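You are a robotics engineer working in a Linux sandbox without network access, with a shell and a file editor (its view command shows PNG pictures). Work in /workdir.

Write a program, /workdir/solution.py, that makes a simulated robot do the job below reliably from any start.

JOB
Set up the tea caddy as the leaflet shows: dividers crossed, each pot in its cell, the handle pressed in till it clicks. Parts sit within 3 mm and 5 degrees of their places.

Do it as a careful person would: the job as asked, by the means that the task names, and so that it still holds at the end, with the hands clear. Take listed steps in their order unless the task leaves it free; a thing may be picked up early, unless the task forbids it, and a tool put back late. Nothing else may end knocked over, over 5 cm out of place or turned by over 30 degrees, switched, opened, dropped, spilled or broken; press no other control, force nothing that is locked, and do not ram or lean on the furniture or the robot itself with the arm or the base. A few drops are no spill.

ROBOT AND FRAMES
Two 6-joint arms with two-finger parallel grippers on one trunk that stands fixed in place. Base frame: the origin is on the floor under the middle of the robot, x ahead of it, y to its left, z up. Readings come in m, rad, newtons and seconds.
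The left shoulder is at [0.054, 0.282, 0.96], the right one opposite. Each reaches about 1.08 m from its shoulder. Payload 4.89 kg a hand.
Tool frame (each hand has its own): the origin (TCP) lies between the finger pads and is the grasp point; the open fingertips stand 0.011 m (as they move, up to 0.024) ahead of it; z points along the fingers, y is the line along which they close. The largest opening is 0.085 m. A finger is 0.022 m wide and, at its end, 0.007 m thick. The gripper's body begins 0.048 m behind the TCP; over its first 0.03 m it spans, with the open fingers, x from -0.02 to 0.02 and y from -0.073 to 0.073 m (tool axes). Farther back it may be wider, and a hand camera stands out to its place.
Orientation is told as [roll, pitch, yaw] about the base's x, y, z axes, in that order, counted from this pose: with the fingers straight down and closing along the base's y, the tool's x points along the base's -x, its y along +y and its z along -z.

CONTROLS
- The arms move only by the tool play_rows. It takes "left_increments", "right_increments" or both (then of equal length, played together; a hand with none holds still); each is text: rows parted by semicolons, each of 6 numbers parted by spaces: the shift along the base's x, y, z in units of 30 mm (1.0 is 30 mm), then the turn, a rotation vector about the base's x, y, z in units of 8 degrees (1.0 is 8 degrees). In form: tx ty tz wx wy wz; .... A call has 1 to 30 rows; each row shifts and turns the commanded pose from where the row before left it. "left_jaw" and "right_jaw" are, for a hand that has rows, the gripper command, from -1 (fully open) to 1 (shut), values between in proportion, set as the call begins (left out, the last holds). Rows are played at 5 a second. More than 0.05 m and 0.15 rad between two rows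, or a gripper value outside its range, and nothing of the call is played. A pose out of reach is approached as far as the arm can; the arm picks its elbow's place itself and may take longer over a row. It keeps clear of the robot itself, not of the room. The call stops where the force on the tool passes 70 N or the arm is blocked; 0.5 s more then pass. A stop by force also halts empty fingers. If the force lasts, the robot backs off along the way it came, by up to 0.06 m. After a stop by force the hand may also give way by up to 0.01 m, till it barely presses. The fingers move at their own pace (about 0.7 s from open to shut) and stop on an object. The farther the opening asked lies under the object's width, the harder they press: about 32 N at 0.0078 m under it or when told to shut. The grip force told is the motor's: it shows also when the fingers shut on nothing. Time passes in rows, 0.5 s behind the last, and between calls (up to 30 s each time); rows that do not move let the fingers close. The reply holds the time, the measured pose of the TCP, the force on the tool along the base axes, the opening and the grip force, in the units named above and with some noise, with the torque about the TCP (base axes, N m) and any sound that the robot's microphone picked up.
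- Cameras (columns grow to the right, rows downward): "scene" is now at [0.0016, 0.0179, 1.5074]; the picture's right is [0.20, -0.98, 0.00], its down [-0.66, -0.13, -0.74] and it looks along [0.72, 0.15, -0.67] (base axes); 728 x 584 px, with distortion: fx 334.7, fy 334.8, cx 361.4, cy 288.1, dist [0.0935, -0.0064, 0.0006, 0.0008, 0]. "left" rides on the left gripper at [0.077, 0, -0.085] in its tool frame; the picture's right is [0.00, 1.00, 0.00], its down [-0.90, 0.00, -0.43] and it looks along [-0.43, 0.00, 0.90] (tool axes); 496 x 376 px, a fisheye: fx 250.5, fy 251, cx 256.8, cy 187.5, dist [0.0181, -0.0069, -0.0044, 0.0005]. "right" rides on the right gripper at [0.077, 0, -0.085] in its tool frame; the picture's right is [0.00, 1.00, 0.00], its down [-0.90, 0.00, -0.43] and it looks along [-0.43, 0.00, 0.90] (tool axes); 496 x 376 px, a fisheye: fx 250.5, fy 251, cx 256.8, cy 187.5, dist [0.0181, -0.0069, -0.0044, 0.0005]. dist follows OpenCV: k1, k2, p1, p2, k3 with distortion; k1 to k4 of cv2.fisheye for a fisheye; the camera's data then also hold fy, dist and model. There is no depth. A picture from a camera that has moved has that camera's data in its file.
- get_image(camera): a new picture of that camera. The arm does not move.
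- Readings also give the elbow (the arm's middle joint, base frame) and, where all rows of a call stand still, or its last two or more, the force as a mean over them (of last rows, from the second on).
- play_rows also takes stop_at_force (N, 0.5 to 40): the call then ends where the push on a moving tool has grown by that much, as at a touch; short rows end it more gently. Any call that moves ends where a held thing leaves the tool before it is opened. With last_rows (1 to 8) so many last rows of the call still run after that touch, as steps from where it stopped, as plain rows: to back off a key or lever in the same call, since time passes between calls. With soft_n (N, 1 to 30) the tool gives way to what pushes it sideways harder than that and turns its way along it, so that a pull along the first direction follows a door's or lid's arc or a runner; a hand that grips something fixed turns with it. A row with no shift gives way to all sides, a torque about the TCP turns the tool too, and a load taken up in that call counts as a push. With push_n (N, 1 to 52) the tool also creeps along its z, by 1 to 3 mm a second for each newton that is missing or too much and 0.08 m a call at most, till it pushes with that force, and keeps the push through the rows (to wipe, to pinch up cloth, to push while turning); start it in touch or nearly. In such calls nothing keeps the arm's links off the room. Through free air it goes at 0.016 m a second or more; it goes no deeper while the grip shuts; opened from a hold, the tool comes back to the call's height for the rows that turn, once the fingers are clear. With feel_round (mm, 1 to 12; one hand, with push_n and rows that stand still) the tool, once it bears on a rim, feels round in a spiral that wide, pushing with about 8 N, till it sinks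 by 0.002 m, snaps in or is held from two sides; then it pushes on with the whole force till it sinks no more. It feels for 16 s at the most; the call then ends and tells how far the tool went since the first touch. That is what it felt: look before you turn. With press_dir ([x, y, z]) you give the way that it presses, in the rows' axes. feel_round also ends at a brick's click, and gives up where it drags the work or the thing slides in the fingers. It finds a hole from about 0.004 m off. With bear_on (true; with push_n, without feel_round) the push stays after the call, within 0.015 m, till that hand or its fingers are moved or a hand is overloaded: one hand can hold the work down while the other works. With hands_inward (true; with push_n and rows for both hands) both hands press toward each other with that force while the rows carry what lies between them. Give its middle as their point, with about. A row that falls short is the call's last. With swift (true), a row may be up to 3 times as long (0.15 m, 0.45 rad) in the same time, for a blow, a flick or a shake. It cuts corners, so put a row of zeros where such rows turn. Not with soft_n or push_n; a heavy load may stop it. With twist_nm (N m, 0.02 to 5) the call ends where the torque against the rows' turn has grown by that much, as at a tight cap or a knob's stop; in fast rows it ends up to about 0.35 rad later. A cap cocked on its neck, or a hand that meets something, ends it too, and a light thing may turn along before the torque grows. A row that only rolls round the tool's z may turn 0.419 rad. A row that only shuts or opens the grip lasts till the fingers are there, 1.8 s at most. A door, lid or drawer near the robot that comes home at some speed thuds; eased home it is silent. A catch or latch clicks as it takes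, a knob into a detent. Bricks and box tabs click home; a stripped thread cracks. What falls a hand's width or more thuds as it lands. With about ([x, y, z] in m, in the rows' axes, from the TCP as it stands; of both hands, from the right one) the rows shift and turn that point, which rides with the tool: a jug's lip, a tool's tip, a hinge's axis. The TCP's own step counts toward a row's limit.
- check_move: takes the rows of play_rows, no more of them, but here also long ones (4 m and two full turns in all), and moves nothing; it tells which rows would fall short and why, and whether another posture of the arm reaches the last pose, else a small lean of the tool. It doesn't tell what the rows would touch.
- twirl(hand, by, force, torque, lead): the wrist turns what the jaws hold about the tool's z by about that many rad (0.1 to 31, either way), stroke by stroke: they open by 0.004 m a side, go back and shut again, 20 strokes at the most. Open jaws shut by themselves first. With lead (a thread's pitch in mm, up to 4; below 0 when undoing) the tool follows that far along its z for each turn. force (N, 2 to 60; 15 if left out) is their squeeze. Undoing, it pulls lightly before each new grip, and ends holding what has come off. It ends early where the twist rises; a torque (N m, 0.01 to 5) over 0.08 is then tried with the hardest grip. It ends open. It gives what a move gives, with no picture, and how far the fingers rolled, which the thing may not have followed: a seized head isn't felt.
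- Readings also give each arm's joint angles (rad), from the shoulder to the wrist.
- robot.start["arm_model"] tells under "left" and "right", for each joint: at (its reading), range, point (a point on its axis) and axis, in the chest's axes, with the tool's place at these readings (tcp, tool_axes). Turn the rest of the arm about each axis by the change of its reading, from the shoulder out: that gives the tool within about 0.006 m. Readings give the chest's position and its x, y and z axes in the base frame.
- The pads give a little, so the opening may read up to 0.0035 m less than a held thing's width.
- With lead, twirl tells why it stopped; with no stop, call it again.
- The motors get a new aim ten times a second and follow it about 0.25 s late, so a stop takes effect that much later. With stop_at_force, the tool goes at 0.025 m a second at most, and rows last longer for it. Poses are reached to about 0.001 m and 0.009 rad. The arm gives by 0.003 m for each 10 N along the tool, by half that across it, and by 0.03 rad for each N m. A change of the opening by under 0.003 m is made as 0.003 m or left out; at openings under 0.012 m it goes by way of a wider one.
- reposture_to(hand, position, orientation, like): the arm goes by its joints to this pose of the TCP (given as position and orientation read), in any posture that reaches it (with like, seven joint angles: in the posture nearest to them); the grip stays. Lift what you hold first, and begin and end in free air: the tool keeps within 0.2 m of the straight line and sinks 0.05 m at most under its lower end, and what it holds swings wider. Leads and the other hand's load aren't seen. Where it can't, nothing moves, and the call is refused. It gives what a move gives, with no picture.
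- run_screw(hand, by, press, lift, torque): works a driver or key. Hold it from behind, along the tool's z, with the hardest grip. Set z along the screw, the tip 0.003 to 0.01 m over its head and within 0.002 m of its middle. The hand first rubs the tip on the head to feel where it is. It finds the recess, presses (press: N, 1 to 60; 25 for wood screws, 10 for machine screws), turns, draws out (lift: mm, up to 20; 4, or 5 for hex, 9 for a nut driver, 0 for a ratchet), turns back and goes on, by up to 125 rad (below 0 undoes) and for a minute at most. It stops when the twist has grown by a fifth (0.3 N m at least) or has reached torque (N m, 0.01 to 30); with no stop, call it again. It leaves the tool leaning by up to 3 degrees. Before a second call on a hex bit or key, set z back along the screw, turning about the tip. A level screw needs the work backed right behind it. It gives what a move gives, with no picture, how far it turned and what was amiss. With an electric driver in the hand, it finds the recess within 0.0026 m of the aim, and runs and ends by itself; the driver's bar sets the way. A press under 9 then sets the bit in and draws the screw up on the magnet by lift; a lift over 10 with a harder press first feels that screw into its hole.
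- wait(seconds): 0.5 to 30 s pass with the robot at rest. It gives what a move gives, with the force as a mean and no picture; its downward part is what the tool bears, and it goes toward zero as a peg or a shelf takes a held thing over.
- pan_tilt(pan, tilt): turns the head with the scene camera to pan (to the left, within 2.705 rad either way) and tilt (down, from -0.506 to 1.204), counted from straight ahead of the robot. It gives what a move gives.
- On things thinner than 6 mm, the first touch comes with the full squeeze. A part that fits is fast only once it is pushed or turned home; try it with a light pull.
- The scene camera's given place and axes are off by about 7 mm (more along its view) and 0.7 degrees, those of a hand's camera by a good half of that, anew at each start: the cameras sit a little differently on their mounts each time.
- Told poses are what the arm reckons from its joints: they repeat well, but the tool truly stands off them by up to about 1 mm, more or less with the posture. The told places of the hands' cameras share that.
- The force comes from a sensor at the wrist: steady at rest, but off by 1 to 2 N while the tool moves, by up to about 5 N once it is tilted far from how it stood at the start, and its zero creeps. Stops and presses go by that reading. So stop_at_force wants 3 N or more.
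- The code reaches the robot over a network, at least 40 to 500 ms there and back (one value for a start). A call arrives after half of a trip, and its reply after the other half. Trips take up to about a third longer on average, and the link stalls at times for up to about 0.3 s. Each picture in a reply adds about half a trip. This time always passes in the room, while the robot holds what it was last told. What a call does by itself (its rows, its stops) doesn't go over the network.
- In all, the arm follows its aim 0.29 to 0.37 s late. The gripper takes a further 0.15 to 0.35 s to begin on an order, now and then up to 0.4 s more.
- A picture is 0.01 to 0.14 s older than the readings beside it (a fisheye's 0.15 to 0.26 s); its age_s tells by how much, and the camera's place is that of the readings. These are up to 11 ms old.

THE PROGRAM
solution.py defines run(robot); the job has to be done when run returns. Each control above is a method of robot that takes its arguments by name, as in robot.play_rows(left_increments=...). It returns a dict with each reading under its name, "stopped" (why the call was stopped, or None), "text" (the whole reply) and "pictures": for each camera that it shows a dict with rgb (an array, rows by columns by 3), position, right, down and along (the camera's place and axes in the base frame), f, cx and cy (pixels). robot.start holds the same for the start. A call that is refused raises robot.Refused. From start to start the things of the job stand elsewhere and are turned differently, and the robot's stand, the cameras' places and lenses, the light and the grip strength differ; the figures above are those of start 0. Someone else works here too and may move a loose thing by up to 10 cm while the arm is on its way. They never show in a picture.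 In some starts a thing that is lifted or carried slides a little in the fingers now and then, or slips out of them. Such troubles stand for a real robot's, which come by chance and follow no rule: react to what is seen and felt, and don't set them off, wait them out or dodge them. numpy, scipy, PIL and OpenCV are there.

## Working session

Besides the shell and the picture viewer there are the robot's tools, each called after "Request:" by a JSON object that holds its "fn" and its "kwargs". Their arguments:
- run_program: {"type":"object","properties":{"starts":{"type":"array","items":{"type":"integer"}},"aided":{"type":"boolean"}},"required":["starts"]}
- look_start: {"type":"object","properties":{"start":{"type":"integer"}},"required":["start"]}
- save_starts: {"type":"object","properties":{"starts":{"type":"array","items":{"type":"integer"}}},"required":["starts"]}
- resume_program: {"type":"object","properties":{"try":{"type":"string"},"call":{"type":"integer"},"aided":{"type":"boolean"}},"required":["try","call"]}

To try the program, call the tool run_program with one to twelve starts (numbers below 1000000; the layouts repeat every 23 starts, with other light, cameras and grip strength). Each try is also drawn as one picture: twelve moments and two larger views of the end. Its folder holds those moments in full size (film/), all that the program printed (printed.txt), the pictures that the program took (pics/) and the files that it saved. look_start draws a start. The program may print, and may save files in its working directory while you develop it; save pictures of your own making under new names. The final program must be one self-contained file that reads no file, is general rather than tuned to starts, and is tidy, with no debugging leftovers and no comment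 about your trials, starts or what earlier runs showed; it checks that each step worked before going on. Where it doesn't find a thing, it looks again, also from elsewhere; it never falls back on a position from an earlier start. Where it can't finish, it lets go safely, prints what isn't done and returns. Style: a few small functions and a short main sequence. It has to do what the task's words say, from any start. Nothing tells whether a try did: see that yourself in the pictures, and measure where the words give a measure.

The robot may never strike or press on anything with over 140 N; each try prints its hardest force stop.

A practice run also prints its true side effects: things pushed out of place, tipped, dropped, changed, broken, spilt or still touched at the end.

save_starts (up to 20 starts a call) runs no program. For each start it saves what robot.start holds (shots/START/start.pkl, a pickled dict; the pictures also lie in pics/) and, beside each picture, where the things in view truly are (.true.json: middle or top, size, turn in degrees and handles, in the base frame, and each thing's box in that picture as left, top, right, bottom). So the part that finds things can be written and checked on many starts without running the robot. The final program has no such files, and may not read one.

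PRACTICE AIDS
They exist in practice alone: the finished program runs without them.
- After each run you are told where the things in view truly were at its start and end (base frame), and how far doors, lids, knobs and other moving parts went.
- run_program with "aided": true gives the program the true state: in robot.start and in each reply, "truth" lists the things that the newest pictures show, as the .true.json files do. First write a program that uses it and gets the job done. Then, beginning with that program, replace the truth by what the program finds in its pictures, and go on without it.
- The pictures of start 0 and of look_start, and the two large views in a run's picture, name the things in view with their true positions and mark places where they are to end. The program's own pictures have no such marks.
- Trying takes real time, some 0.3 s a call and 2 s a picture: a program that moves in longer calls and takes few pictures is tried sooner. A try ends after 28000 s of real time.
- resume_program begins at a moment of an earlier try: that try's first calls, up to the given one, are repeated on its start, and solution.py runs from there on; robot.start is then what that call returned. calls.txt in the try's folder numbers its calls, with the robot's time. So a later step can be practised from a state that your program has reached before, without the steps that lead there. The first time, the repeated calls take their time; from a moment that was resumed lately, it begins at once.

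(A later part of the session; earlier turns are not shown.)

```bash
cd /workdir; cat src/b_vision.py src/c_arm.py
```

```text
# ---------------------------------------------------------------- pictures

GRID = 5 * MM
MOUNT_SLACK = (4 * MM, 4 * MM, 8 * MM, 0.007, 0.007, 0.007)
RESTING = (0.01, 0.01, 0.3 * MM, 0.0002, 0.0002, 0.1)
ROUGHLY = (0.01, 0.01, 4 * MM, 0.01, 0.01, 0.1)
LOOSELY = (0.01, 0.01, 0.01, 0.1, 0.1, 0.1)


class View:
    """A picture with its camera. `arm` is the arm that carries the camera, if any."""

    def __init__(self, picture, arm=None):
        self.picture, self.arm = picture, arm
        self.rgb = picture["rgb"].astype(np.float32)
        self.told = np.eye(4)
        axes = np.column_stack([picture[key] for key in ("right", "down", "along")])
        self.told[:3, :3], self.told[:3, 3] = Rotation.from_matrix(axes).as_matrix(), picture["position"]
        self.opening = arm.opening if arm else None
        self.free = self.unblocked()

    @property
    def camera(self):
        return self.told @ self.arm.correction if self.arm else self.told

    @property
    def eye(self):
        return self.camera[:3, 3]

    @property
    def tool(self):
        return self.told @ inv(self.arm.mount)

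    def lens(self, points):
        """Pixels of points that are given in the camera's frame."""
        x, y, z = np.moveaxis(points, -1, 0)
        k = self.picture["dist"]
        if self.picture["model"] == "fisheye":
            radius = np.hypot(x, y) + 1e-9
            angle = np.minimum(np.arctan2(radius, z), 1.6)
            gain = angle * np.polyval([k[3], k[2], k[1], k[0], 1], angle ** 2) / radius
            u, v = x * gain, y * gain
        else:
            x, y = (np.clip(a / np.maximum(z, MM), -2, 2) for a in (x, y))
            r2 = x * x + y * y
            gain = np.polyval([k[4], k[1], k[0], 1], r2)
            u = x * gain + 2 * k[2] * x * y + k[3] * (r2 + 2 * x * x)
            v = y * gain + 2 * k[3] * x * y + k[2] * (r2 + 2 * y * y)
        return np.stack([u * self.picture["f"] + self.picture["cx"],
                         v * self.picture["fy"] + self.picture["cy"]], -1)

    def pixels(self, points):
        return self.lens(apply(inv(self.camera), points))

    def covered(self, boxes, pose):
        """The pixels that boxes at a pose take up."""
        mask = np.zeros(self.rgb.shape[:2], np.uint8)
        for low, high in boxes:
            corners = np.array(list(itertools.product(*np.linspace(low, high, 3).T)))
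            cv2.fillConvexPoly(mask, cv2.convexHull(self.pixels(apply(pose, corners)).astype(np.int32)), 1)
        return mask > 0

    def unblocked(self):
        """The pixels that show neither the picture's border nor the camera's own gripper."""
        free = np.zeros(self.rgb.shape[:2], np.uint8)
        free[2:-2, 2:-2] = 1
        if self.arm:
            rows, columns = np.indices(free.shape)
            free[np.hypot(columns - self.picture["cx"], rows - self.picture["cy"]) > 1.04 * self.picture["f"]] = 0
            free[self.covered([b for b in gripper(round(self.opening / MM)).boxes if b[1, 0] < 0.06], self.tool)] = 0
        return cv2.erode(free, np.ones((5, 5), np.uint8)) > 0

    def sample(self, image, pixels, *layer):
        columns = np.clip(np.rint(pixels[..., 0]).astype(int), 0, image.shape[1] - 1)
        rows = np.clip(np.rint(pixels[..., 1]).astype(int), 0, image.shape[0] - 1)
        return image[(rows, columns) + layer]

    def shows(self, points, others=()):
        """Which of these points are in plain view."""
        seen = self.sample(self.free, self.pixels(points))
        for other in others:
            seen[seen] = ~other.hides(self.eye, points[seen])
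        return seen

    def tones(self):
        """Each pixel's colour against that of the table, in the terms of COLOURS."""
        logs = np.log(cv2.GaussianBlur(self.rgb, (0, 0), 1.0) + 4)
        tones = np.dstack([logs[..., 0] - logs[..., 1], logs[..., 2] - logs[..., 1], np.log(np.exp(logs).mean(2))])
        some = tones[self.free & (self.rgb.max(2) < 250)][::5]
        table = np.array([0.09, -0.22])
        for radius in (0.16, 0.1):
            pale = some[norm(some[:, :2] - table, axis=1) < radius]
            level = np.percentile(pale[:, 2], 80) if len(pale) > 100 else some[:, 2].max()
            if len(pale) > 100:
                table = np.median(pale[pale[:, 2] > level - 0.15, :2], axis=0)
        return tones - np.float32([*table, level])

    def likeness(self, colour):
        middle, spread = np.float32(COLOURS[colour])
        return np.exp(-0.5 * (((self.tones - middle) / spread) ** 2).sum(2) ** 1.5 / 4)

    def edges(self):
        """From 0 to 1: how clearly an edge crosses each of eight directions at each pixel."""
        smooth = cv2.GaussianBlur(self.rgb, (0, 0), 1.0)
        down, right = np.gradient(smooth, axis=(0, 1)) / (norm(smooth, axis=2, keepdims=True) + 40)
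        contrasts = np.dstack([norm(np.cos(a) * right + np.sin(a) * down, axis=2)
                               for a in np.arange(8, dtype=np.float32) * np.float32(np.pi / 8)])
        aligned = contrasts / (contrasts.max(2, keepdims=True) + 1e-6)
        return np.minimum(contrasts / 0.04, 1) * aligned ** 6

    def normals(self, points, tangents):
        """Pixels of outline points, the outline's normals there, and the normals' direction numbers."""
        pixels = self.pixels(points)
        normals = unit(self.pixels(points + tangents * MM) - pixels)[..., ::-1] * [1, -1]
        return pixels, normals, np.rint(np.arctan2(normals[..., 1], normals[..., 0]) * 8 / np.pi).astype(int) % 8

    def nearest_edges(self, pixels, normals, reach):
        """Offset (px) and weight of the best edge within reach along each normal."""
        steps = np.arange(-reach - 1.5, reach + 1.6, 0.5)
        profile = 0
        for aside in (-1.5, 0, 1.5):
            at = (pixels + aside * normals[:, ::-1] * [1, -1])[:, None] + steps[:, None] * normals[:, None]
            profile += cv2.remap(self.rgb, at.astype(np.float32), None, cv2.INTER_CUBIC) / 3
        slope = norm(profile[:, 3:] - profile[:, :-3], axis=2)
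        contrast = (slope / (norm(profile[:, 3:] + profile[:, :-3], axis=2) / 2 + 40))[:, 1:-1]
        offsets = steps[1:-4] + 0.75
        before, here, after = slope[:, :-2], slope[:, 1:-1], slope[:, 2:]
        peaks = np.where((here >= before) & (here > after) & (contrast > 0.03), np.minimum(contrast, 0.2), 0)
        best = np.arange(len(pixels)), (peaks * np.exp(-(offsets / reach) ** 2)).argmax(1)
        fine = 0.25 * (before - after) / np.minimum(before - 2 * here + after, -1e-6)
        return (offsets + fine.clip(-0.5, 0.5))[best], peaks[best] / 0.2


def visible_outline(view, shape, pose, others, most=2000):
    """The shape's outline points in plain view: in the shape's frame, then as in View.normals."""
    points, tangents = shape.outline(apply(inv(pose), view.eye), 1 + len(shape.points) // most)
    placed, tangents = apply(pose, points), tangents @ pose[:3, :3].T
    seen = norm(np.cross(unit(placed - view.eye), tangents), axis=1) > 0.2
    if others is not None:
        seen &= view.shows(placed, others)
    return (points[seen], *view.normals(placed[seen], tangents[seen]))


def fit(views, shape, start, slack, others=(), reaches=(6, 3, 1.5, 1.5), axes=np.eye(4), guesses=None):
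    """The pose near `start` that lays the shape's outline on the edges in the views.

    `slack` is how far it may be off, as shifts and turns about `axes`. With `guesses`, the pose
    as each view alone has it, the camera's place on its gripper is corrected too.
    """
    pivot = axes.copy()
    pivot[:3, 3] = apply(start, shape.middle)
    stiffness = 1 / np.r_[slack, MOUNT_SLACK if guesses else [1e-9] * 6] ** 2
    arm, state, pose = views[0].arm, np.zeros(12), start
    correction = arm.correction if guesses else None
    for stage, reach in enumerate(reaches):
        matches = []
        for view, guess in zip(views, guesses if guesses and not stage else itertools.repeat(pose)):
            points, pixels, normals, _ = visible_outline(view, shape, guess, others)
            if len(points):
                offsets, weights = view.nearest_edges(pixels, normals, reach if guess is pose else 1.5)
                matches.append((view, points, pixels + offsets[:, None] * normals, normals, weights))
        for _ in range(4):
            hessian, gradient = np.diag(stiffness), stiffness * state
            for view, points, targets, normals, weights in matches:
                seen = apply(inv(view.camera) @ pose, points)
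                pixels = view.lens(seen)
                misses = ((pixels - targets) * normals).sum(1)
                pull = np.column_stack([((view.lens(seen + d) - pixels) * normals).sum(1) / 1e-5
                                        for d in np.eye(3) * 1e-5])
                turned = pull @ (inv(view.camera) @ pivot)[:3, :3]
                levers = apply(inv(pivot) @ pose, points) - state[:3]
                jacobian = np.hstack([turned, np.cross(levers, turned), -pull, -np.cross(seen, pull)])
                trust = 2 * weights / (1 + (misses / (0.3 * reach)) ** 2)
                hessian = hessian + jacobian.T @ (jacobian * trust[:, None])
                gradient = gradient + jacobian.T @ (misses * trust)
            state -= np.linalg.solve(hessian, gradient)
            pose = pivot @ frame(*state[:6]) @ inv(pivot) @ start
            if guesses:
                arm.correction = correction @ frame(*state[6:])
    return pose


def share_in_view(view, thing, others):
    """The share of a thing's outline on the camera's side that nothing else hides."""
    seen, whole = (len(visible_outline(view, thing.shape, thing.pose, hiding, 400)[0]) for hiding in (others, None))
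    return seen / max(1, whole)


def matched(view, thing, others):
    """A thing's outline points in plain view, and from 0 to 1 how well each lies on an edge."""
    points, pixels, normals, directions = visible_outline(view, thing.shape, thing.pose, others)
    if not len(points):
        return points, np.zeros(0)
    offsets, weights = view.nearest_edges(pixels, normals, 2.5)
    return points, (weights > 0) * np.exp(-(offsets / 1.2) ** 2) * np.minimum(2 * view.sample(view.edges, pixels, directions), 1)


def agreement(view, thing, others=()):
    """From 0 to 1: how well the view bears out that the thing is at its pose."""
    met, core = matched(view, thing, others)[1], apply(thing.pose, thing.shape.core)
    core = core[view.shows(core, others)]
    if len(met) < 30 or len(core) < 2 or share_in_view(view, thing, others) < 0.2:
        return 0.0
    colour = view.sample(view.likeness(thing.colour), view.pixels(core)).mean()
    return met.sum() / (len(met) + 10) * min(1.0, colour / 0.6)


def colour_scores(view, thing, centre, radius, stances):
    """How well the colour suits each stance at each point of a grid around `centre`."""
    likeness = view.likeness(thing.colour) * view.free
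    margin, size = 26, 2 * round(radius / GRID) + 1
    ground = centre + grid(radius + margin * GRID, GRID)

    @functools.cache
    def layer(height):
        return view.sample(likeness, view.pixels(ground + [0, 0, height * GRID])).reshape(size + 2 * margin, -1)

    core = thing.shape.core[::1 + len(thing.shape.core) // 32]
    return np.array([np.mean([layer(k)[i:i + size, j:j + size] for i, j, k in cells], axis=0)
                     for cells in (np.rint(apply(s, core) / GRID).astype(int) + [margin, margin, 0] for s in stances)])


def candidates(view, thing, centre, radius, stances, count=5):
    """The likeliest rough poses of a thing that stands in one of `stances` around `centre`."""
    tiles = 2 * round(radius / (9 * GRID)) + 1
    colours = colour_scores(view, thing, centre, (9 * tiles - 1) / 2 * GRID, stances)
    colours = colours.reshape(-1, tiles, 9, tiles, 9).swapaxes(2, 3).reshape(-1, 81)
    spread = int(np.clip(0.003 * view.picture["f"] / norm(view.eye - centre), 1, 6))
    edges = cv2.dilate(view.edges, np.ones((2 * spread + 1,) * 2, np.uint8))
    edges[~view.free] = 0.4
    places = list(itertools.product(stances, centre + 9 * grid(tiles // 2 * GRID, GRID)))
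    shifts, found, best = grid(4 * GRID, GRID), [], colours.max(1)
    for index in np.argsort(-best)[:min(300, (best > max(0.3, min(0.6, 0.75 * best.max()))).sum())]:
        pose = frame(*places[index][1]) @ places[index][0]
        points, _, _, directions = visible_outline(view, thing.shape, pose, None, most=200)
        shape = view.sample(edges, view.pixels(apply(pose, points) + shifts[:, None]), directions)
        scores = shape.mean(1) * np.minimum(colours[index] / 0.7, 1)
        found.append((scores.max(), frame(*shifts[scores.argmax()]) @ pose))
    return [pose for _, pose in sorted(found, key=cost_of)[-count:]]


def upright(thing, span=np.pi):
    """Stances of a standing thing, turned by up to `span` from its known heading."""
    steps = int(min(span, np.pi / len(thing.shape.turns)) / (5.9 * DEG)) * (thing.shape is not POT)
    return [frame(yaw=heading(thing.pose) + step * 6 * DEG) for step in range(-steps, steps + 1)]


def search(view, thing, centre, radius, stances, others):
    """The agreement and pose of the best match for a thing in one view; its known pose is favoured."""
    known, matches = thing.pose, []
    slack = ROUGHLY if view.arm and not view.arm.calibrated else RESTING
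    resting = on_table(known)
    for guess in [resting] + candidates(view, thing, centre, radius, stances):
        thing.pose = fit([view], thing.shape, guess, slack, others)
        matches.append((agreement(view, thing, others) - 0.04 * (guess is not resting), thing.pose))
    thing.pose = known
    return max(matches, key=cost_of)


def clues(view, thing, others):
    """A view's edges, spread out, and its likeness to a thing's colour; dimmed where others explain them."""
    known, likeness = np.zeros(view.edges.shape, np.uint8), view.likeness(thing.colour)
    for other in others:
        _, pixels, _, directions = visible_outline(view, other.shape, other.pose, [o for o in others if o is not other])
        for turn in (-1, 0, 1):
            known[(*np.rint(pixels).astype(int).T[::-1], (directions + turn) % 8)] = 1
        if other.colour == thing.colour:
            likeness[view.covered(other.shape.boxes, other.pose)] *= 0.5
    edges = view.edges * (1 - np.float32(0.7) * cv2.dilate(known, np.ones((4, 4), np.uint8)))
    edges = sum(cv2.dilate(edges, np.ones((size, size), np.uint8)) for size in (1, 3, 7, 13)) / 4
    edges[~view.free], likeness[~view.free] = 0.3, 0.4
    return edges, likeness


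@functools.cache
def outlines(shape):
    """Many bearings, and for each the shape's outline from there: points about its middle, and tangents."""
    bearings = unit(np.random.default_rng(0).normal(size=(400, 3)))
    seen = [np.array(shape.outline(shape.middle + 0.3 * bearing)) for bearing in bearings]
    seen = np.array([outline[:, np.linspace(0, outline.shape[1] - 1, 56).astype(int)] for outline in seen])
    seen[:, 0] -= shape.middle
    return bearings, seen


def rate(view, edges, likeness, shape, turns, middles):
    """A quick stand-in for the agreement, for many poses at once."""
    bearings, seen = outlines(shape)
    turning, middles = turns.as_matrix().swapaxes(1, 2), middles[:, None]
    seen = seen[(turns.inv().apply(view.eye - middles[:, 0]) @ bearings.T).argmax(1)] @ turning[:, None]
    pixels, _, directions = view.normals(seen[:, 0] + middles, seen[:, 1])
    colours = view.sample(likeness, view.pixels((shape.core - shape.middle) @ turning + middles))
    sunk = np.clip((TABLE_HEIGHT - (seen[:, 0] + middles)[..., 2].min(1)) / 0.01, 0, 1)
    return view.sample(edges, pixels, directions).mean(1) * np.minimum(colours.mean(1) / 0.7, 1) * (1 - sunk ** 2)


def scatter(random, shape, centre, radius, count):
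    """Random turns and middles of a shape around `centre`. Most of them lie or stand on the table."""
    rolls = random.choice([0, 90, 90, 90], count) * DEG
    askew = random.normal(size=(count, 3)) * random.choice([0.02, 0.2, 1.2], (count, 1))
    turns = Rotation.from_euler("xz", np.c_[rolls, random.uniform(0, 2 * np.pi, count)]) * Rotation.from_rotvec(askew)
    lowest = (turns.as_matrix()[:, 2] @ (shape.points[::10] - shape.middle).T).min(1)
    heights = TABLE_HEIGHT - lowest + random.choice([0, 0, 0, 10, 10, 30, 52, 70], count) * MM
    return turns, np.c_[centre[:2] + random.uniform(-radius, radius, (count, 2)), heights]


def tumbled(views, thing, centre, radius, others):
    """The likeliest rough poses of a thing that lies in any way around `centre`. Random guesses climb."""
    random, shape = np.random.default_rng(1), thing.shape
    evidence = [(view, *clues(view, thing, others)) for view in views]

    def rating(turns, middles):
        return np.hstack([sum(rate(*clue, shape, turns[i:i + 2000], middles[i:i + 2000]) for clue in evidence)
                          for i in range(0, len(turns), 2000)])

    turns, middles = scatter(random, shape, centre, radius, 60000)
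    scores = rating(turns, middles)
    for count, rounds in ((2500, 8), (800, 20), (250, 40), (80, 80)):
        best = np.argsort(-scores)[:count]
        turns, middles, scores = turns[best], middles[best], scores[best]
        for _ in range(rounds):
            steps = random.normal(size=(2, count, 3)) * 0.1 ** random.random((2, count, 1))
            tried = turns * Rotation.from_rotvec(0.3 * steps[0] * (1 if shape is POT else [2, 0.5, 0.5]))
            moved = middles + 0.01 * steps[1]
            new = rating(tried, moved)
            better = new > scores
            turns[better], middles[better], scores[better] = tried[better], moved[better], new[better]
    poses = [shifted(np.eye(4), middles[i], turns[i].as_rotvec()) @ frame(*-shape.middle) for i in np.argsort(-scores)]
    return distinct(poses, lambda pose: np.r_[apply(pose, shape.middle), 0.03 * abs(pose[:3, 2])], 6 * MM)[:6]


def distinct(items, place_of, apart):
    """The items whose places lie apart from those of the items before them."""
    kept = []
    for item in items:
        if all(norm(place_of(item) - place_of(other)) > apart for other in kept):
            kept.append(item)
    return kept


def plausibility(thing, others):
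    """From 0 to 1; less where a thing would float, or sink into the table or into other things."""
    gap = min(thing.points[:, 2].min() - TABLE_HEIGHT, *map(thing.gap, others))
    inside = np.any([other.distance(apply(thing.pose, thing.shape.core)) < 0 for other in others], axis=0)
    return (1 - inside.mean()) * (1.0 if abs(gap) < 5 * MM else 0.7)


def notch_evidence(views, divider, others):
    """The evidence for a divider's notches, which alone tell which way up it is."""
    points, met = map(np.concatenate, zip(*(matched(view, divider, others) for view in views)))
    met = met[(abs(points - divider.shape.middle)[:, ::2] < [40 * MM, 20.9 * MM]).all(1)]
    return (met - 0.41).sum()


def best_fit(views, thing, guesses, others):
    """Gives a thing the best fit from these guesses, each also tried upside down. Returns the agreement."""
    sides, matches = (np.eye(4), frame(*thing.shape.middle, roll=np.pi) @ frame(*-thing.shape.middle)), []
    for guess, side in itertools.product(guesses, sides):
        thing.pose = fit(views, thing.shape, guess @ side, LOOSELY, others)
        scores = sorted(agreement(view, thing, others) for view in views)
        matches.append((np.mean(scores[len(views) // 3:]) * plausibility(thing, others), thing.pose))
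    score, best = max(matches, key=cost_of)
    ways_up = []
    for side in sides[:2 if thing.shape in (SHORT, LONG) else 1]:
        thing.pose = best @ side
        ways_up.append((notch_evidence(views, thing, others), thing.pose))
    thing.pose = max(ways_up, key=cost_of)[1]
    return score


def lettering(view, wall, others):
    """How much the middle of a long wall varies along its length; None if it can't be seen well."""
    face = np.array([[(x, -64.6, z) for x in range(-60, 61)] for z in range(16, 38)]) * MM
    points = apply(wall, face)
    seen = view.shows(points.reshape(-1, 3), others).reshape(points.shape[:2]).all(0)
    if -unit(view.eye - points.mean((0, 1))) @ wall[:3, 1] < 0.22 or seen.sum() < 45:
        return None
    patch = np.log(cv2.remap(view.rgb[..., 0], view.pixels(points).astype(np.float32), None, cv2.INTER_CUBIC) + 10)
    detail = ndimage.gaussian_filter(patch, (2, 1)) - ndimage.gaussian_filter(patch, (2, 6))
    note('patch', patch, seen)  # dbg
    return np.percentile(np.abs(detail[:, seen]).max(0), 50)


# ---------------------------------------------------------------- the arms

class Arm:
    """An arm with its gripper and camera. `aim` is the pose that it was last told to take."""

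    def __init__(self, robot, hand):
        self.robot, self.hand, self.side = robot, hand, 1 if hand == "left" else -1
        self.base = np.array([0.06, 0.42 * self.side, 0.96])
        self.read(robot.start)
        self.aim = self.pose
        self.mount = inv(self.pose) @ View(robot.start["pictures"][hand]).told
        self.correction, self.calibrated, self.held_width = np.eye(4), False, np.inf
        self.swing_limit = self.posture(self.pose)[0] if hand == "left" else np.inf
        swing = self.posture(self.pose)[0] - (hand == "right") * 25 * DEG
        self.rest = frame(*self.base[:2], self.pose[2, 3], yaw=swing) @ frame(0.35, -0.1333 * self.side) @ DOWN

    def read(self, reply):
        self.reply = reply
        self.pose = frame(*reply[self.hand + "_position"], *reply[self.hand + "_orientation"]) @ DOWN
        self.opening = reply[self.hand + "_width"]

    def posture(self, pose):
        """The swing of the arm's plane, the arm's stretch, the tool's lean and the tool's yaw."""
        along = pose[:3, 2]
        wrist = pose[:3, 3] - 0.2422 * along - self.base
        swing = np.arctan2(wrist[1], wrist[0]) + self.side * np.arcsin(min(1, 0.1333 / norm(wrist[:2])))
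        normal = np.array([-np.sin(swing), np.cos(swing), 0])
        stretch = norm(wrist - 0.0997 * unit(np.cross(along, normal)) + 0.1333 * self.side * normal)
        lean = unit(np.cross([0, 0, -1], along)) * np.arccos(np.clip(-along[2], -1, 1))
        yaw = heading(Rotation.from_rotvec(-lean).as_matrix() @ (pose @ DOWN)[:3, :3])
        return swing, stretch, lean, swing + wrap(yaw - swing)

    def strain(self, pose):
        """How awkward a pose is; infinite if it is out of reach or swings the arm toward the wall."""
        if tilt(pose) < 128 * DEG:
            return np.inf
        swing, stretch, lean, yaw = self.posture(pose)
        if stretch > 0.805 or abs(yaw - swing) > 140 * DEG or swing > self.swing_limit:
            return np.inf
        return norm(lean) + 0.15 * (yaw - swing) ** 2 + 12 * max(0, stretch - 0.77)

    def line(self, start, end, step=0.04):
        """The poses of the rows from one pose to another. The wrist never winds past its back."""
        first, last = (np.r_[pose[:3, 3], np.hstack(self.posture(pose)[2:])] for pose in (start, end))
        count = max(norm((last - first)[:3]) / step, (norm((last - first)[3:6]) + abs(last - first)[6]) / 0.13)
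        return [shifted(frame(yaw=state[6]) @ DOWN, state[:3], state[3:6])
                for state in np.linspace(first, last, int(count) + 2)[1:]]

    def go(self, *goals, opening=None, step=0.04, still=2, **options):
        """Moves through these poses, then stands still for some rows. False if it was stopped."""
        poses = [self.aim]
        for goal in goals:
            poses += self.line(poses[-1], goal, step)
        poses += [poses[-1]] * still
        if opening is not None:
            options[self.hand + "_jaw"] = float(np.clip(1 - 2 * opening / 0.085, -1, 1))
        while len(poses) > 1:
            batch, poses = poses[:31], poses[30:]
            rows = (np.r_[(b - a)[:3, 3] / 0.03, turn_between(a, b) / (8 * DEG)] for a, b in itertools.pairwise(batch))
            text = ";".join(" ".join(f"{value:.5f}" for value in row) for row in rows)
            self.read(self.robot.play_rows(**{self.hand + "_increments": text}, **options))
            note('go', self, batch[-1], options)  # dbg
            if self.reply["stopped"] or "out of reach" in self.reply["text"]:
                self.aim = self.pose
                return False
            self.aim = batch[-1]
        share = 1.0 if "push_n" in options else 0.65 if still > 1 else 0.0
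        self.aim = shifted(self.aim, share * (self.pose - self.aim)[:3, 3], share * turn_between(self.aim, self.pose))
        return True

    def settle(self, goal, tries):
        """Takes a pose closely. The arm skips tiny moves, so it comes by way of a larger one."""
        for _ in range(tries):
            if not self.go(raised(goal, 6 * MM) @ frame(yaw=0.03), goal, step=0.025):
                raise Mishap(f"the {self.hand} hand was stopped")
            if norm((self.pose - goal)[:2, 3]) < 0.45 * MM and norm(turn_between(goal, self.pose) * [1, 1, 2]) < 0.006:
                return

    def probe(self, *shifts, force=4, step=2 * MM):
        """Shifts the hand slowly, by one shift after another, until it touches something."""
        goals = [frame(*shift) @ self.aim for shift in np.cumsum(shifts, axis=0)]
        self.go(*goals, step=step, still=1, stop_at_force=force)

    def sink(self, height, **manner):
        self.probe((height - self.pose[2, 3]) * UP, **manner)

    @property
    def holds_on(self):
        return abs(self.opening - self.held_width) < 3 * MM

    def look(self):
        return View(self.robot.get_image(camera=self.hand)["pictures"][self.hand], self)

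    def vantage(self, point, distance, twist=0.0, aside=0.0, lean=0.0):
        """A pose in reach that points the hand at `point`, leaning no more than it must."""
        outward = np.arctan2(*(point - self.base)[1::-1])
        for lean, inward in itertools.product(np.arange(lean, 50 * DEG, 5 * DEG), (0, 0.04, 0.08, 0.12)):
            pose = frame(*point, pitch=-lean, yaw=outward) @ frame(yaw=twist) @ DOWN @ frame(aside, 0, -distance)
            pose[1, 3] -= inward * self.side
            if self.strain(raised(pose, 0.02)) < np.inf:
                return pose
        return None
```

```bash
cd /workdir; cat src/d_scene.py
```

```text
# ---------------------------------------------------------------- knowing where things are

CERTAIN, SURE, LIKELY, FAINT = 0.58, 0.5, 0.36, 0.22
FOUND = {SHORT: CERTAIN, LONG: CERTAIN, HANDLE: CERTAIN, POT: SURE}
TOLERANCE = 2.4 * MM
LYING = (0.01, 0.01, 0.2 * MM, 0.003, 0.003, 0.1)
ON_THE_TABLE = (0.02, 0.02, 1e-5, 1e-5, 1e-5, 0.1)


class Scene:
    """The arms, the things on the table as last seen, the latest view, and the grips that missed."""

    def __init__(self, robot):
        self.robot, self.spread, self.view, self.misses = robot, None, None, []
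        self.left, self.right = self.arms = Arm(robot, "left"), Arm(robot, "right")
        self.caddy, self.rack = Thing("caddy", CADDY, "oak"), Thing("rack", RACK, "beech")
        self.parts = leaflet()
        for part in self.parts:
            if part.slot is not None:
                part.carrier, part.seat, part.local = self.rack, part.slot, part.slot
        self.things = [self.caddy, self.rack] + self.parts

    def others(self, thing):
        return [other for other in self.things if other is not thing]

    @property
    def unheld(self):
        return [thing for thing in self.things if thing.carrier not in self.arms]

    def riders(self, carrier):
        return [part for part in self.parts if part.carrier is carrier]

    def partner(self, arm):
        return self.right if arm is self.left else self.left

    def beyond(self, points):
        """How far points lie outside the part of the table over which the things were spread."""
        return (points[..., :2] @ self.spread.equations[:, :2].T + self.spread.equations[:, 2]).max(-1)

    def sought(self, thing):
        """What to look for, and what may hide it. Wooden parts count as one with their carrier."""
        riders = [part for part in self.riders(thing) if part.shape is not POT]
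        boxes = [np.sort(apply(part.seat, b), axis=0).round(6) for part in riders for b in part.shape.boxes]
        if not riders:
            return thing, self.others(thing)
        if thing is self.rack:
            laden = Thing(thing.name, Blocks([*boxes, RACK.boxes[0]], boxes, RACK.turns, 3 * MM), riders[0].colour)
        else:
            laden = Thing(thing.name, Blocks([*CADDY.boxes, *boxes], RIM), thing.colour)
        laden.pose = thing.pose
        return laden, [other for other in self.others(thing) if other not in riders]

    def match(self, views, thing, centre, radius, span=np.pi, least=SURE):
        """Takes over a standing thing's pose from the view that shows it best. False if none does."""
        sought, others = self.sought(thing)
        centre, stances = np.array([*centre[:2], TABLE_HEIGHT]), upright(thing, span)
        score, pose = max((search(view, sought, centre, radius, stances, others) for view in views), key=cost_of)
        note('match', views, thing, score, pose, radius)  # dbg
        if score > least:
            thing.pose = on_table(pose)
        return score > least

    def follow(self, thing):
        """Finds a loose thing in the latest view, at or near its known pose."""
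        if thing in self.parts and not thing.stands:
            known, seen = thing.pose, self.refine(thing, LYING) > FAINT
            thing.pose = thing.pose if seen else known
            return seen
        return any(self.match([self.view], thing, thing.middle, *manner)
                   for manner in ((0.02, 6 * DEG), (0.13, 40 * DEG), (0.02, 6 * DEG, LIKELY)))

    def look(self, arm, focus=None):
        """Takes a picture and keeps up with the loose things in it, the one in focus aside."""
        view = self.view = arm.look()
        note('view', view, self)  # dbg
        for thing in self.things:
            if thing.carrier or thing is focus or norm(thing.middle - view.eye) > 0.4 or not arm.calibrated:
                continue
            sought, others = self.sought(thing)
            if share_in_view(view, sought, others) > 0.6 and agreement(view, sought, others) < SURE:
                self.follow(thing)
        return view

    def around(self, arm, point, distance, turn=0.0):
        """New views of a point from several sides."""
        for twist, lean, aside in ((-90, 0, 0.06), (0, 10, 0.06), (90, 0, 0.06), (30, 25, -0.03)):
            pose = arm.vantage(point, distance, turn + twist * DEG, aside, lean * DEG)
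            if pose is not None:
                travel(self, arm, pose, opening=0.085)
                yield self.look(arm)

    def lookouts(self, centre):
        """New views of a place on the table, from one standpoint after another."""
        arm = next((arm for arm in self.arms if self.riders(arm)), self.left)
        for shift in ((0, 0), (0, -0.15), (0, 0.15), (-0.15, 0), (0.15, 0)):
            pose = arm.vantage(np.array([*(centre[:2] + shift), TABLE_HEIGHT]), 0.22, aside=0.03)
            if pose is not None:
                travel(self, arm, pose, opening=None if self.riders(arm) else 0.085)
                yield self.look(arm)
        travel(self, arm, arm.rest)
        yield View(self.robot.get_image(camera="scene")["pictures"]["scene"])

    def find(self, thing, centre, radius):
        """Looks for a standing thing from several places until it is found."""
        if not any(self.match([view], thing, centre, radius) for view in self.lookouts(centre)):
            raise Stuck(f"the {thing.name} was not found")

    def take_stock(self, views):
        """Finds the handle and the pots anew where these views show that they have been knocked."""
        for part in (part for part in self.parts if part.shape in (HANDLE, POT) and part.pose[2, 3] > 0):
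            known, others = part.pose, self.others(part)
            scores = [agreement(view, part, others) for view in views if share_in_view(view, part, others) > 0.6]
            if part.carrier is not self.caddy and len(scores) > 1 and max(scores) < LIKELY:
                score = best_fit(views, part, [known] + tumbled(views, part, part.middle, 0.15, others), others)
                note('say', 'STOCK', part.name, np.round(scores, 2), '%.2f' % score, fmt(part.pose), '%.1f' % (part.misfit(known) / MM))  # dbg
                if score > FOUND[part.shape] and part.misfit(known) > 2 * TOLERANCE:
                    part.ride(None)
                    self.match(views, self.rack, self.rack.middle, 0.05, 40 * DEG)
                else:
                    part.pose = known

    def find_lost(self, part, guesses):
        """Looks for a part that may lie in any way: where it was lost, then farther off."""
        others, last, guesses, best = self.others(part), part.middle[:2], guesses + [part.pose], (0.0, None)
        shifts = np.array([(0, 0), (0, -0.22), (-0.18, 0), (0.18, 0), (0, 0.22), (-0.18, -0.3), (0.18, -0.3), (0, -0.5)])
        places = distinct(np.clip(last + shifts, self.spread.min_bound, self.spread.max_bound), np.array, 0.08)
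        for place in places + places[:1]:
            centre, part.carrier, part.local = np.array([*place, TABLE_HEIGHT]), None, frame(*last, -9)
            views = list(self.around(self.left, centre, 0.2))
            if len(views) > 1:
                self.take_stock(views)
                score = best_fit(views, part, guesses + tumbled(views, part, centre, 0.2, others), others)
                note('tumbled', views, part, score, part.pose, centre)  # dbg
                best = max(best, (score, part.pose), key=cost_of)
            if best[0] > FOUND[part.shape]:
                break
        if best[0] < LIKELY:
            raise Stuck(f"the {part.name} was not found")
        part.pose = best[1]

    def confirm(self, arm, thing):
        """Looks at a loose thing from where the hand is. True if it is still about where it was."""
        known = thing.pose
        self.look(arm, thing)
        if self.follow(thing):
            return norm((thing.pose - known)[:3, 3]) < 0.012 and norm(turn_between(known, thing.pose)) < 5 * DEG
        if thing in self.parts:
            raise Mishap(f"the {thing.name} is not where it was")
        self.find(thing, thing.middle, 0.2)
        return False

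    def refine(self, part, slack, axes=np.eye(4)):
        """Fits a part to the latest view. Returns the agreement."""
        part.pose = fit([self.view], part.shape, part.pose, slack, self.others(part), axes=axes)
        note('refine', self, part, slack)  # dbg
        return agreement(self.view, part, self.others(part))


def survey(scene):
    """Finds all things, calibrates the left camera and tells the caddy's front from its back."""
    pictures, left = scene.robot.start["pictures"], scene.left
    head = View(pictures["scene"])
    views = [head] + [View(pictures[arm.hand], arm) for arm in scene.arms]
    ahead = head.camera[:3, 2]
    middle = head.eye + ahead * (TABLE_HEIGHT - head.eye[2]) / ahead[2]
    loose = [thing for thing in scene.things if not thing.carrier]
    for thing in [thing for thing in loose if not scene.match(views, thing, middle, 0.5)]:
        scene.find(thing, middle, 0.5)
    views = calibrate(scene, left)
    for thing in loose[1:]:
        scene.match(views, thing, thing.middle, 0.02, 6 * DEG)
    face_front(scene, views)
    left.swing_limit = left.posture(raised(scene.parts[-1].pose, 0.1) @ DOWN)[0] + 1.5 * DEG
    scene.spread = ConvexHull(np.vstack([thing.points[:, :2] for thing in loose]))


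def align(scene, views, start, along):
    """Fits the caddy and the camera's mount together, from a guess at the mount's error along the view."""
    arm, (whole, others) = views[0].arm, scene.sought(scene.caddy)
    arm.correction, whole.pose = frame(z=along), start
    guesses = [search(view, whole, start[:3, 3], 0.02, upright(whole, 6 * DEG), others)[1] for view in views]
    whole.pose = fit(views, whole.shape, start, ON_THE_TABLE, others, (20, 3, 1.5, 1.5), guesses=guesses)
    scores = [agreement(view, whole, others) for view in views]
    note('calibrated', arm, whole, scores, along)  # dbg
    return np.mean(scores) * (min(scores) > LIKELY), arm.correction, whole.pose


def calibrate(scene, arm):
    """Finds how the camera truly sits on its gripper, from views of the caddy. Returns the views."""
    for _ in range(3):
        start = scene.caddy.pose
        square = wrap(4 * (heading(start) - np.arctan2(*(start[:3, 3] - arm.base)[1::-1]))) / 4
        views = list(scene.around(arm, apply(start, 0.05 * UP), 0.08, square))
        if len(views) > 2:
            fits = [align(scene, views, start, along * MM) for along in (-20, -10, 0, 10, 20)]
            score, arm.correction, scene.caddy.pose = max(fits, key=cost_of)
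            if score > SURE:
                arm.calibrated = True
                return views
        arm.correction, scene.caddy.pose = np.eye(4), start
        scene.find(scene.caddy, start[:3, 3], 0.3)
    raise Stuck("the caddy could not be measured")


def face_front(scene, views):
    """Turns the caddy's pose so that its lettered wall is the front."""
    caddy, votes = scene.caddy, 0.0
    for view, (turn, sign) in itertools.product(views, ((0.0, 1), (np.pi, -1))):
        marks = lettering(view, caddy.pose @ frame(yaw=turn), scene.others(caddy))
        note('lettering', turn, marks, heading(caddy.pose))  # dbg
        if marks is not None:
            votes += sign * np.log(marks / 0.055)
    if votes < 0:
        caddy.pose = caddy.pose @ frame(yaw=np.pi)
```

```bash
cd /workdir; cat src/e_plan.py
```

```text
# ---------------------------------------------------------------- travelling

def skyline(things):
    """For each centimetre of the table, the height that clears everything near it."""
    heights = np.full((256, 256), TABLE_HEIGHT + 0.072)
    for thing in things:
        np.maximum.at(heights, tuple(np.rint(thing.points[:, :2].T / 0.01).astype(int) % 256), thing.points[:, 2])
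    return ndimage.maximum_filter(heights, 7, mode="wrap") + 0.014


def headroom(heights, body, pose):
    """How far a pose must be raised for these points of the hand to pass over everything."""
    points = apply(pose, body)
    return max(0.0, (heights[tuple(np.rint(points[:, :2].T / 0.01).astype(int) % 256)] - points[:, 2]).max())


def pad_axes(tool):
    """A tool's axes, turned about the line on which the fingers close so that z rises most steeply."""
    closing, axes = tool[:3, 1], np.eye(4)
    up = unit(UP - closing[2] * closing)
    axes[:3, :3] = np.column_stack([np.cross(closing, up), closing, up])
    return axes


def backed_off(heights, body, pose, things=()):
    """A pose drawn up until these points of the hand pass over everything.

    It goes along the pads, or straight up where less of `things` is in the way.
    """
    def blocked(way):
        return sum(thing.hides(pose[:3, 3] + 100 * way, apply(pose, body) + 4 * MM * way).sum() for thing in things)

    way = min(pad_axes(pose)[:3, 2], UP, key=blocked)
    for _ in range(3):
        pose = frame(*way / way[2] * headroom(heights, body, pose)) @ pose
    return pose


def hand_points(opening, shape=None, pose=None):
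    points = gripper(round(opening / MM)).points[::3]
    return points if shape is None else np.vstack([points, apply(pose, shape.points[::5])])


def travel(scene, arm, goal, opening=None, alone=True):
    """Lifts the hand, takes it over everything in its way, and ends at a safe height over `goal`."""
    other, load = scene.partner(arm), scene.riders(arm)
    if alone and norm((other.aim - other.rest)[:3, 3]) > 0.02:
        travel(scene, other, other.rest, alone=False)
    heights = skyline(scene.unheld)
    body = hand_points(opening or arm.opening, *[item for part in load for item in (part.shape, part.local)])
    for _ in range(3):
        start, end = backed_off(heights, body, arm.aim, scene.unheld if load else ()), backed_off(heights, body, goal)
        lift = (start - arm.aim)[:3, 3]
        rise = [frame(*by * unit(lift)) @ arm.aim for by in (0.004, 0.014, 0.034) if by < norm(lift)]
        rise += [start, start] if lift[2] > 0.01 else []
        if lift[2] > 0.02 and opening:
            arm.go(start, step=0.025, still=0)
            rise = []
        poses = arm.line(start, end)
        lifts = ndimage.maximum_filter1d([headroom(heights, body, pose) for pose in poses], 3)
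        over = [raised(pose, by) for pose, by in zip(poses[:-1], lifts)]
        arrived = arm.go(*rise, *over, end, opening=opening, step=0.048)
        if load and not arm.holds_on:
            raise Mishap(f"the {load[0].name} slipped out")
        if arrived:
            return
    raise Mishap(f"the {arm.hand} arm did not get through")


# ---------------------------------------------------------------- planning

MEETING_POINT = np.array([0.72, 0.02, TABLE_HEIGHT + 0.1])
HANDLE_ASIDE = frame(0, -61 * MM, 8 * MM)
RELEASE, NARROW, AMPLE = 10 * MM, 6 * MM, 5 * MM

# `tool` is the tool's pose in the part's frame. The fingers tip a divider in its slot by `rock`
# where the hand needs the room. A target is a place on a carrier or, with none, on the table;
# its `depth` is how far the part goes in there.
Grip = collections.namedtuple("Grip", "cost tool width opening rock", defaults=[np.eye(4)])
Target = collections.namedtuple("Target", "carrier place depth", defaults=[0.0])


def pose_of(target):
    return target.carrier.pose @ target.place if target.carrier else target.place


def hand_at(tool, opening, margin=0.0):
    hand = Thing("hand", gripper(round(opening / MM), margin), None)
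    hand.pose = tool
    return hand


def clearance(scene, part, tool, opening):
    """The least gap between the gripper and anything but the part."""
    hand = hand_at(tool, opening)
    points = apply(tool, hand.shape.points)
    points = points[points[:, 2] < TABLE_HEIGHT + 0.135]
    gaps = [0.02, *(points[:, 2] - TABLE_HEIGHT)]
    for other in scene.others(part):
        if len(points) and min(gaps) > 0 and norm(other.middle - tool[:3, 3]) < 0.3:
            gaps.append(other.distance(points).min())
            if gaps[-1] < 0.02:
                gaps.append(hand.distance(other.points).min())
    return min(gaps)


def has_room(things, tool, opening, margin):
    """Whether the open hand can come down along its pads to this pose, with a margin at its sides."""
    hand, far = hand_at(tool, opening, margin), 100 * pad_axes(tool)[:3, 2]
    points = apply(tool, hand.shape.points)
    points = points[points[:, 2] < TABLE_HEIGHT + 0.135]
    return all(points[:, 2] > TABLE_HEIGHT + 0.5 * MM) and not any(
        thing.hides(tool[:3, 3] + far, points).any() or hand.hides(tool[:3, 3] - far, apply(thing.pose, thing.shape.points)).any()
        for thing in things if norm(thing.middle - tool[:3, 3]) < 0.25)


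def doubt(scene, tool):
    """How many grips or pushes much like this one have come to nothing."""
    return sum(norm((tool - miss)[:3, 3]) < 0.012 and abs(tool[:3, 1] @ miss[:3, 1]) > 0.8 for miss in scene.misses)


def holds(shape):
    """The grips by which a standing shape is set in its place, leaning more or less along the pads."""
    handling = HANDLING[shape]
    for lean, along in itertools.product(np.array([0, 10, 20, 30, 40, 45, -15, -30, -45]) * DEG, handling.places):
        tips = frame(along, 0, handling.tips + 0.011 * abs(np.sin(lean)), pitch=-lean)
        yield Grip(8 * abs(along), tips @ DOWN @ frame(z=-fingertip(handling.width)), handling.width, handling.opening)


@functools.cache
def pinches(shape):
    """Grips from all sides of a shape."""
    grips, closing = [], {"x": frame(yaw=np.pi / 2), "y": np.eye(4), "z": frame(roll=np.pi / 2)}
    sides, leans = np.arange(4) * 90 * DEG, np.arange(-3, 4) * 15 * DEG
    for rank, (axis, width, xs, zs, depths) in enumerate(PINCHES[shape]):
        shut, width = gripper(round(width) + 2), width * MM
        turns = shape.turns[::2] if shape is POT and axis == "y" else (0.0, np.pi)
        for x, z, depth, side, lean in itertools.product({*xs, *np.negative(xs)}, zs, depths, sides, leans):
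            tips = frame(x * MM, 0, z * MM) @ closing[axis] @ frame(pitch=side) @ frame(z=depth * MM - 0.011 * abs(np.sin(lean)))
            tool = tips @ frame(pitch=lean) @ frame(z=-fingertip(width))
            cost = 0.15 * rank + 0.4 * depths.index(depth) * (1 + abs(np.sin(lean))) + 0.003 * abs(x)
            for turn in turns:
                turned = frame(yaw=turn) @ tool if len(turns) > 2 else tool @ frame(yaw=turn)
                if cost < 1.6 and shut.distance(apply(inv(turned), shape.points[::4])).min() > 0:
                    grips.append(Grip(cost, turned, width, min(width + 0.014, 0.085)))
    return sorted(grips, key=cost_of)


def best_turn(scene, arm, part, pose, tool, opening, heights):
    """The cost and turn of the best of a symmetric part's like poses, for a hand that holds it so."""
    best = (np.inf, None)
    body = hand_points(opening, part.shape, inv(tool))
    turns = [(arm.strain(pose @ frame(yaw=turn) @ tool), frame(yaw=turn)) for turn in part.shape.turns]
    for strain, turn in sorted(turns, key=cost_of):
        if strain >= best[0]:
            break
        hand = pose @ turn @ tool
        cost = max(strain, arm.strain(backed_off(heights, body, hand))) + doubt(scene, hand)
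        if cost < best[0]:
            gap = clearance(scene, part, hand, opening)
            best = min(best, (cost + max(0, 0.8 - gap / 0.012) if gap > MM else np.inf, turn), key=cost_of)
    return best


def best_grip(scene, arm, part, target):
    """The least awkward grip by which an arm takes a part straight to a target, or None."""
    best, heights, end = Grip(np.inf, None, 0, 0), skyline(scene.others(part)), pose_of(target)
    rolls = [0.0]
    if part.shape in (SHORT, LONG) and tilt(part.pose) < 15 * DEG:
        rolls += [angle * DEG - np.arcsin(part.pose[2, 1]) for angle in (-6, 0, 6)]
    for grip, roll in itertools.product(holds(part.shape), rolls):
        rock, cost = frame(z=6 * MM, roll=roll) @ frame(z=-6 * MM), grip.cost + abs(roll)
        start = part.pose @ rock
        least = [min(arm.strain(pose @ frame(yaw=turn) @ grip.tool) for turn in part.shape.turns) for pose in (start, end)]
        if cost + sum(least) < best.cost:
            take, turn = best_turn(scene, arm, part, start, grip.tool, grip.opening, heights)
            cost += take + best_turn(scene, arm, part, end, grip.tool, grip.width + RELEASE, heights)[0]
            if cost < best.cost and has_room(scene.things, start @ turn @ grip.tool, grip.opening, 0.7 * MM):
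                best = grip._replace(cost=cost, tool=turn @ grip.tool, rock=rock)
    return best if best.cost < np.inf else None


def setters(scene, part):
    """The arms that may set a part in place. The left one, whose camera is calibrated, comes first."""
    return scene.arms if part.shape is POT else [scene.left]


def free_spots(scene, part, pose):
    """Copies of a pose that put a part on roomy spots of the table, in between the places where the things stood."""
    spots = np.array([*scene.caddy.middle[:2], 0]) + grid(0.4, 0.02)
    middle = apply(pose, part.shape.middle) * [1, 1, 0]
    footprint = apply(pose, part.shape.points[::len(part.shape.points) // 24]) * [1, 1, 0] - middle
    spots = spots[scene.beyond(spots[:, None] + footprint).max(1) < 0]
    ground = (spots[:, None] + footprint + (TABLE_HEIGHT + 0.008) * UP).reshape(-1, 3)
    room = np.min([other.distance(ground) for other in scene.others(part)], axis=0).reshape(-1, len(footprint)).min(1)
    costs = norm((spots - MEETING_POINT)[:, :2], axis=1) / 5 - np.minimum(room, 0.055)
    spots = distinct([spots[i] for i in np.argsort(costs) if room[i] > 0.01], np.array, 0.05)
    return [frame(*spot - middle) @ pose for spot in spots[:6]]


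def stopovers(scene, part):
    """Targets where a part can wait: free slots of the rack, and free spots of the table if it stands by itself."""
    slots = {POT: [], HANDLE: [HANDLE_ASIDE, part.slot]}.get(part.shape, [part.slot, scene.parts[1].slot])
    taken, targets = [rider.local[1, 3] for rider in scene.riders(scene.rack) if rider is not part], []
    for slot in slots:
        with part.supposed(scene.rack.pose @ slot):
            gap = min(part.gap(other) for other in scene.unheld if other not in (part, scene.rack))
        if gap > 5 * MM and all(abs(slot[1, 3] - y) > 0.02 for y in taken):
            targets.append(Target(scene.rack, slot))
    for yaw in {POT: [0], HANDLE: [0, 45, 90, 135]}.get(part.shape, []):
        targets += [Target(None, pose) for pose in free_spots(scene, part, frame(z=TABLE_HEIGHT, yaw=yaw * DEG))]
    return targets


def meeting(scene, shape, grips):
    """The pose in which both hands can hold a shape by their grips (a dict by arm), or None."""
    left, right = (grips[arm].tool for arm in scene.arms)
    if not -0.2 < left[:3, 2] @ right[:3, 2] < 0.4 or norm((left - right)[:3, 3]) < 0.035:
        return None
    up, across = -unit(left[:3, 2] + right[:3, 2]), unit(right[:3, 2] - left[:3, 2])
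    pose = np.eye(4)
    pose[:3, :3] = np.cross(across, up), across, up
    pose[:3, 3] = MEETING_POINT - apply(pose, (left + right)[:3, 3] / 2)
    body = np.vstack([shape.points[::5], apply(left, hand_points(0.04)), apply(right, hand_points(0.04))])
    pose = raised(pose, headroom(skyline(scene.unheld), body, pose))
    for arm, back in itertools.product(scene.arms, (0.1, 0.0, 0.03)):
        mine, other = grips[arm], grips[scene.partner(arm)]
        hand = hand_at(mine.tool @ frame(z=-back), mine.opening + RELEASE)
        if arm.strain(pose @ hand.pose) == np.inf:
            return None
        if back < 0.1 and hand.distance(hand_at(other.tool, other.opening).points).min() < 8 * MM:
            return None
    return pose


def passes(scene, part, arm, grip, finals):
    """The steps that take a part from this grip to one of `finals` by way of the other hand, or None."""
    other = scene.partner(arm)
    for final in finals[other]:
        if meeting(scene, part.shape, {arm: grip, other: final}) is not None:
            return [(other, final)]
    for helping in pinches(part.shape):
        if helping.cost < 0.4 and meeting(scene, part.shape, {arm: grip, other: helping}) is not None:
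            for final in finals[arm]:
                if meeting(scene, part.shape, {arm: final, other: helping}) is not None:
                    return [(other, helping), (arm, final)]
    return None


def open_pinches(scene, part, margins):
    """The arms and pinches that can get at a fallen part with one of these margins, the best first."""
    pose, heights, options = part.pose, skyline(scene.things), []
    for arm, grip in itertools.product(scene.arms, pinches(part.shape)):
        strain, misses = arm.strain(pose @ grip.tool), doubt(scene, pose @ grip.tool)
        if strain < np.inf and misses < 2:
            cost = grip.cost + strain + misses + (not arm.calibrated)
            options += [(cost - margin / 0.01, arm, grip, margin) for margin in margins]
    for _, arm, grip, margin in sorted(options, key=cost_of):
        over = backed_off(heights, hand_points(grip.opening), pose @ grip.tool)
        if arm.strain(raised(over, 0.02)) < np.inf and has_room(scene.things, pose @ grip.tool, grip.opening, margin):
            yield arm, grip


def plan_rescue(scene, part, targets):
    """Steps that pinch a fallen part and pass it from hand to hand until it is held rightly, or None."""
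    finals, heights = {arm: [] for arm in scene.arms}, skyline(scene.others(part))
    for arm, grip in itertools.product(setters(scene, part), sorted(holds(part.shape), key=cost_of)[:5]):
        if any(best_turn(scene, arm, part, pose_of(target), grip.tool, grip.width + RELEASE, heights)[0] < np.inf
               for target in targets):
            finals[arm] += [grip._replace(tool=frame(yaw=turn) @ grip.tool) for turn in part.shape.turns]
    for arm, grip in open_pinches(scene, part, (AMPLE, 2 * MM)):
        steps = passes(scene, part, arm, grip, finals)
        if steps:
            return [(arm, grip), *steps]
    return None


def plan(scene, part, targets):
    """The steps, each an arm and its grip, that take a part to one of the targets, or None."""
    for target, arm in itertools.product(targets[:1 if part.carrier else None], setters(scene, part)):
        grip = best_grip(scene, arm, part, target)
        if grip:
            return [(arm, grip)]
    return plan_rescue(scene, part, targets)


def hindrance(scene, part, waiting, cramped):
    """Another part that covers a part or keeps the fingers from a cramped one, with a target far from it."""
    def room(target):
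        with other.supposed(pose_of(target)):
            return min(0.1, part.gap(other))

    movable = [other for other in scene.parts if other not in (part, *waiting) and other.carrier is not scene.caddy]
    for other in sorted(movable, key=lambda other: (not other.covers(part), part.gap(other))):
        if other.covers(part) or cramped and part.gap(other) < 0.08:
            for target in sorted(stopovers(scene, other), key=room, reverse=True)[:3]:
                with other.supposed(pose_of(target)):
                    free = any(open_pinches(scene, part, [AMPLE]))
                if other.covers(part) or free and plan(scene, other, [target]):
                    return other, target
    return None


def slides(scene, part):
    """The level ways in which a part can slide freely, the best first: a pose with y along it, and a length."""
    options, inner, others = [], apply(part.pose, part.shape.inner) + MM * UP, scene.others(part)
    limit, least = max(0.02, scene.beyond(part.middle)), [min(0, other.distance(inner).min() - MM) for other in others]
    lengthwise = np.arctan2(*part.pose[1::-1, 2 if part.shape is POT else 0])
    for angle in np.arange(24) * 15 * DEG:
        way = frame(*part.middle, yaw=lengthwise + angle)
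        for length in np.arange(1, 51) * 4 * MM:
            shift = length * way[:3, 1]
            beyond = scene.beyond(part.middle + shift)
            if beyond > limit or any(other.distance(inner + shift).min() < gap for other, gap in zip(others, least)):
                break
            if round(length / MM) % 20 == 0:
                cost = length + 2 * max(0, beyond + 0.025) + 0.25 * abs(np.cos(angle)) + doubt(scene, way)
                options.append((cost, way, length))
    return sorted(options, key=cost_of)


def helpful_slides(scene, part):
    """First the slides that end where the part can be pinched, then those that gain most room."""
    def room(point):
        return min(0.05, *(other.distance(point[None])[0] for other in scene.others(part)))

    rest = []
    for cost, way, length in slides(scene, part):
        gain = room(part.middle + length * way[:3, 1]) - room(part.middle)
        with part.supposed(frame(*length * way[:3, 1]) @ part.pose):
            free = any(open_pinches(scene, part, [AMPLE]))
        if free:
            yield way, length
        elif gain > 2 * MM:
            rest.append((cost - 10 * gain, way, length))
    yield from (option[1:] for option in sorted(rest, key=cost_of))


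def stands_behind(arm, part, way):
    """Poses in which the fingertips stand low behind a part, ready to push it along a way; the best first."""
    options, points = [], apply(inv(way) @ part.pose, part.shape.points)
    points = points[abs(points[:, 0]) < 0.012]
    rear = points[points[:, 1] < points[:, 1].min() + 5 * MM]
    for share, lean, yaw in itertools.product((0.3, 0.5, 0.7), np.arange(-2, 3) * 20 * DEG, np.arange(8) * 45 * DEG):
        height = rear[:, 2].min() + share * np.ptp(rear[:, 2]) + 0.013 * abs(np.sin(lean))
        tool = way @ frame(0, rear[:, 1].min() - 0.022, height, pitch=lean, yaw=yaw) @ DOWN @ frame(z=-fingertip(NARROW))
        options.append((share + abs(np.sin(2 * yaw)) + arm.strain(tool), tool))
    return [tool for cost, tool in sorted(options, key=cost_of) if cost < np.inf]


def plan_push(scene, part):
    """The arm, its start and its shift that push a fallen part out of a tight spot."""
    for way, length in helpful_slides(scene, part):
        shift = (length + 0.011) * way[:3, 1]
        for arm, tool in ((arm, tool) for arm in scene.arms for tool in stands_behind(arm, part, way)):
            poses = [frame(*share * shift) @ tool for share in np.linspace(1, 0, 10)]
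            if has_room(scene.things, tool, NARROW, 2 * MM) and all(
                    arm.strain(raised(pose, 0.09)) < np.inf and has_room(scene.others(part), pose, NARROW, MM) for pose in poses):
                scene.misses.append(way)
                return arm, tool, shift
    raise Stuck(f"no way was found to move the {part.name}")
```

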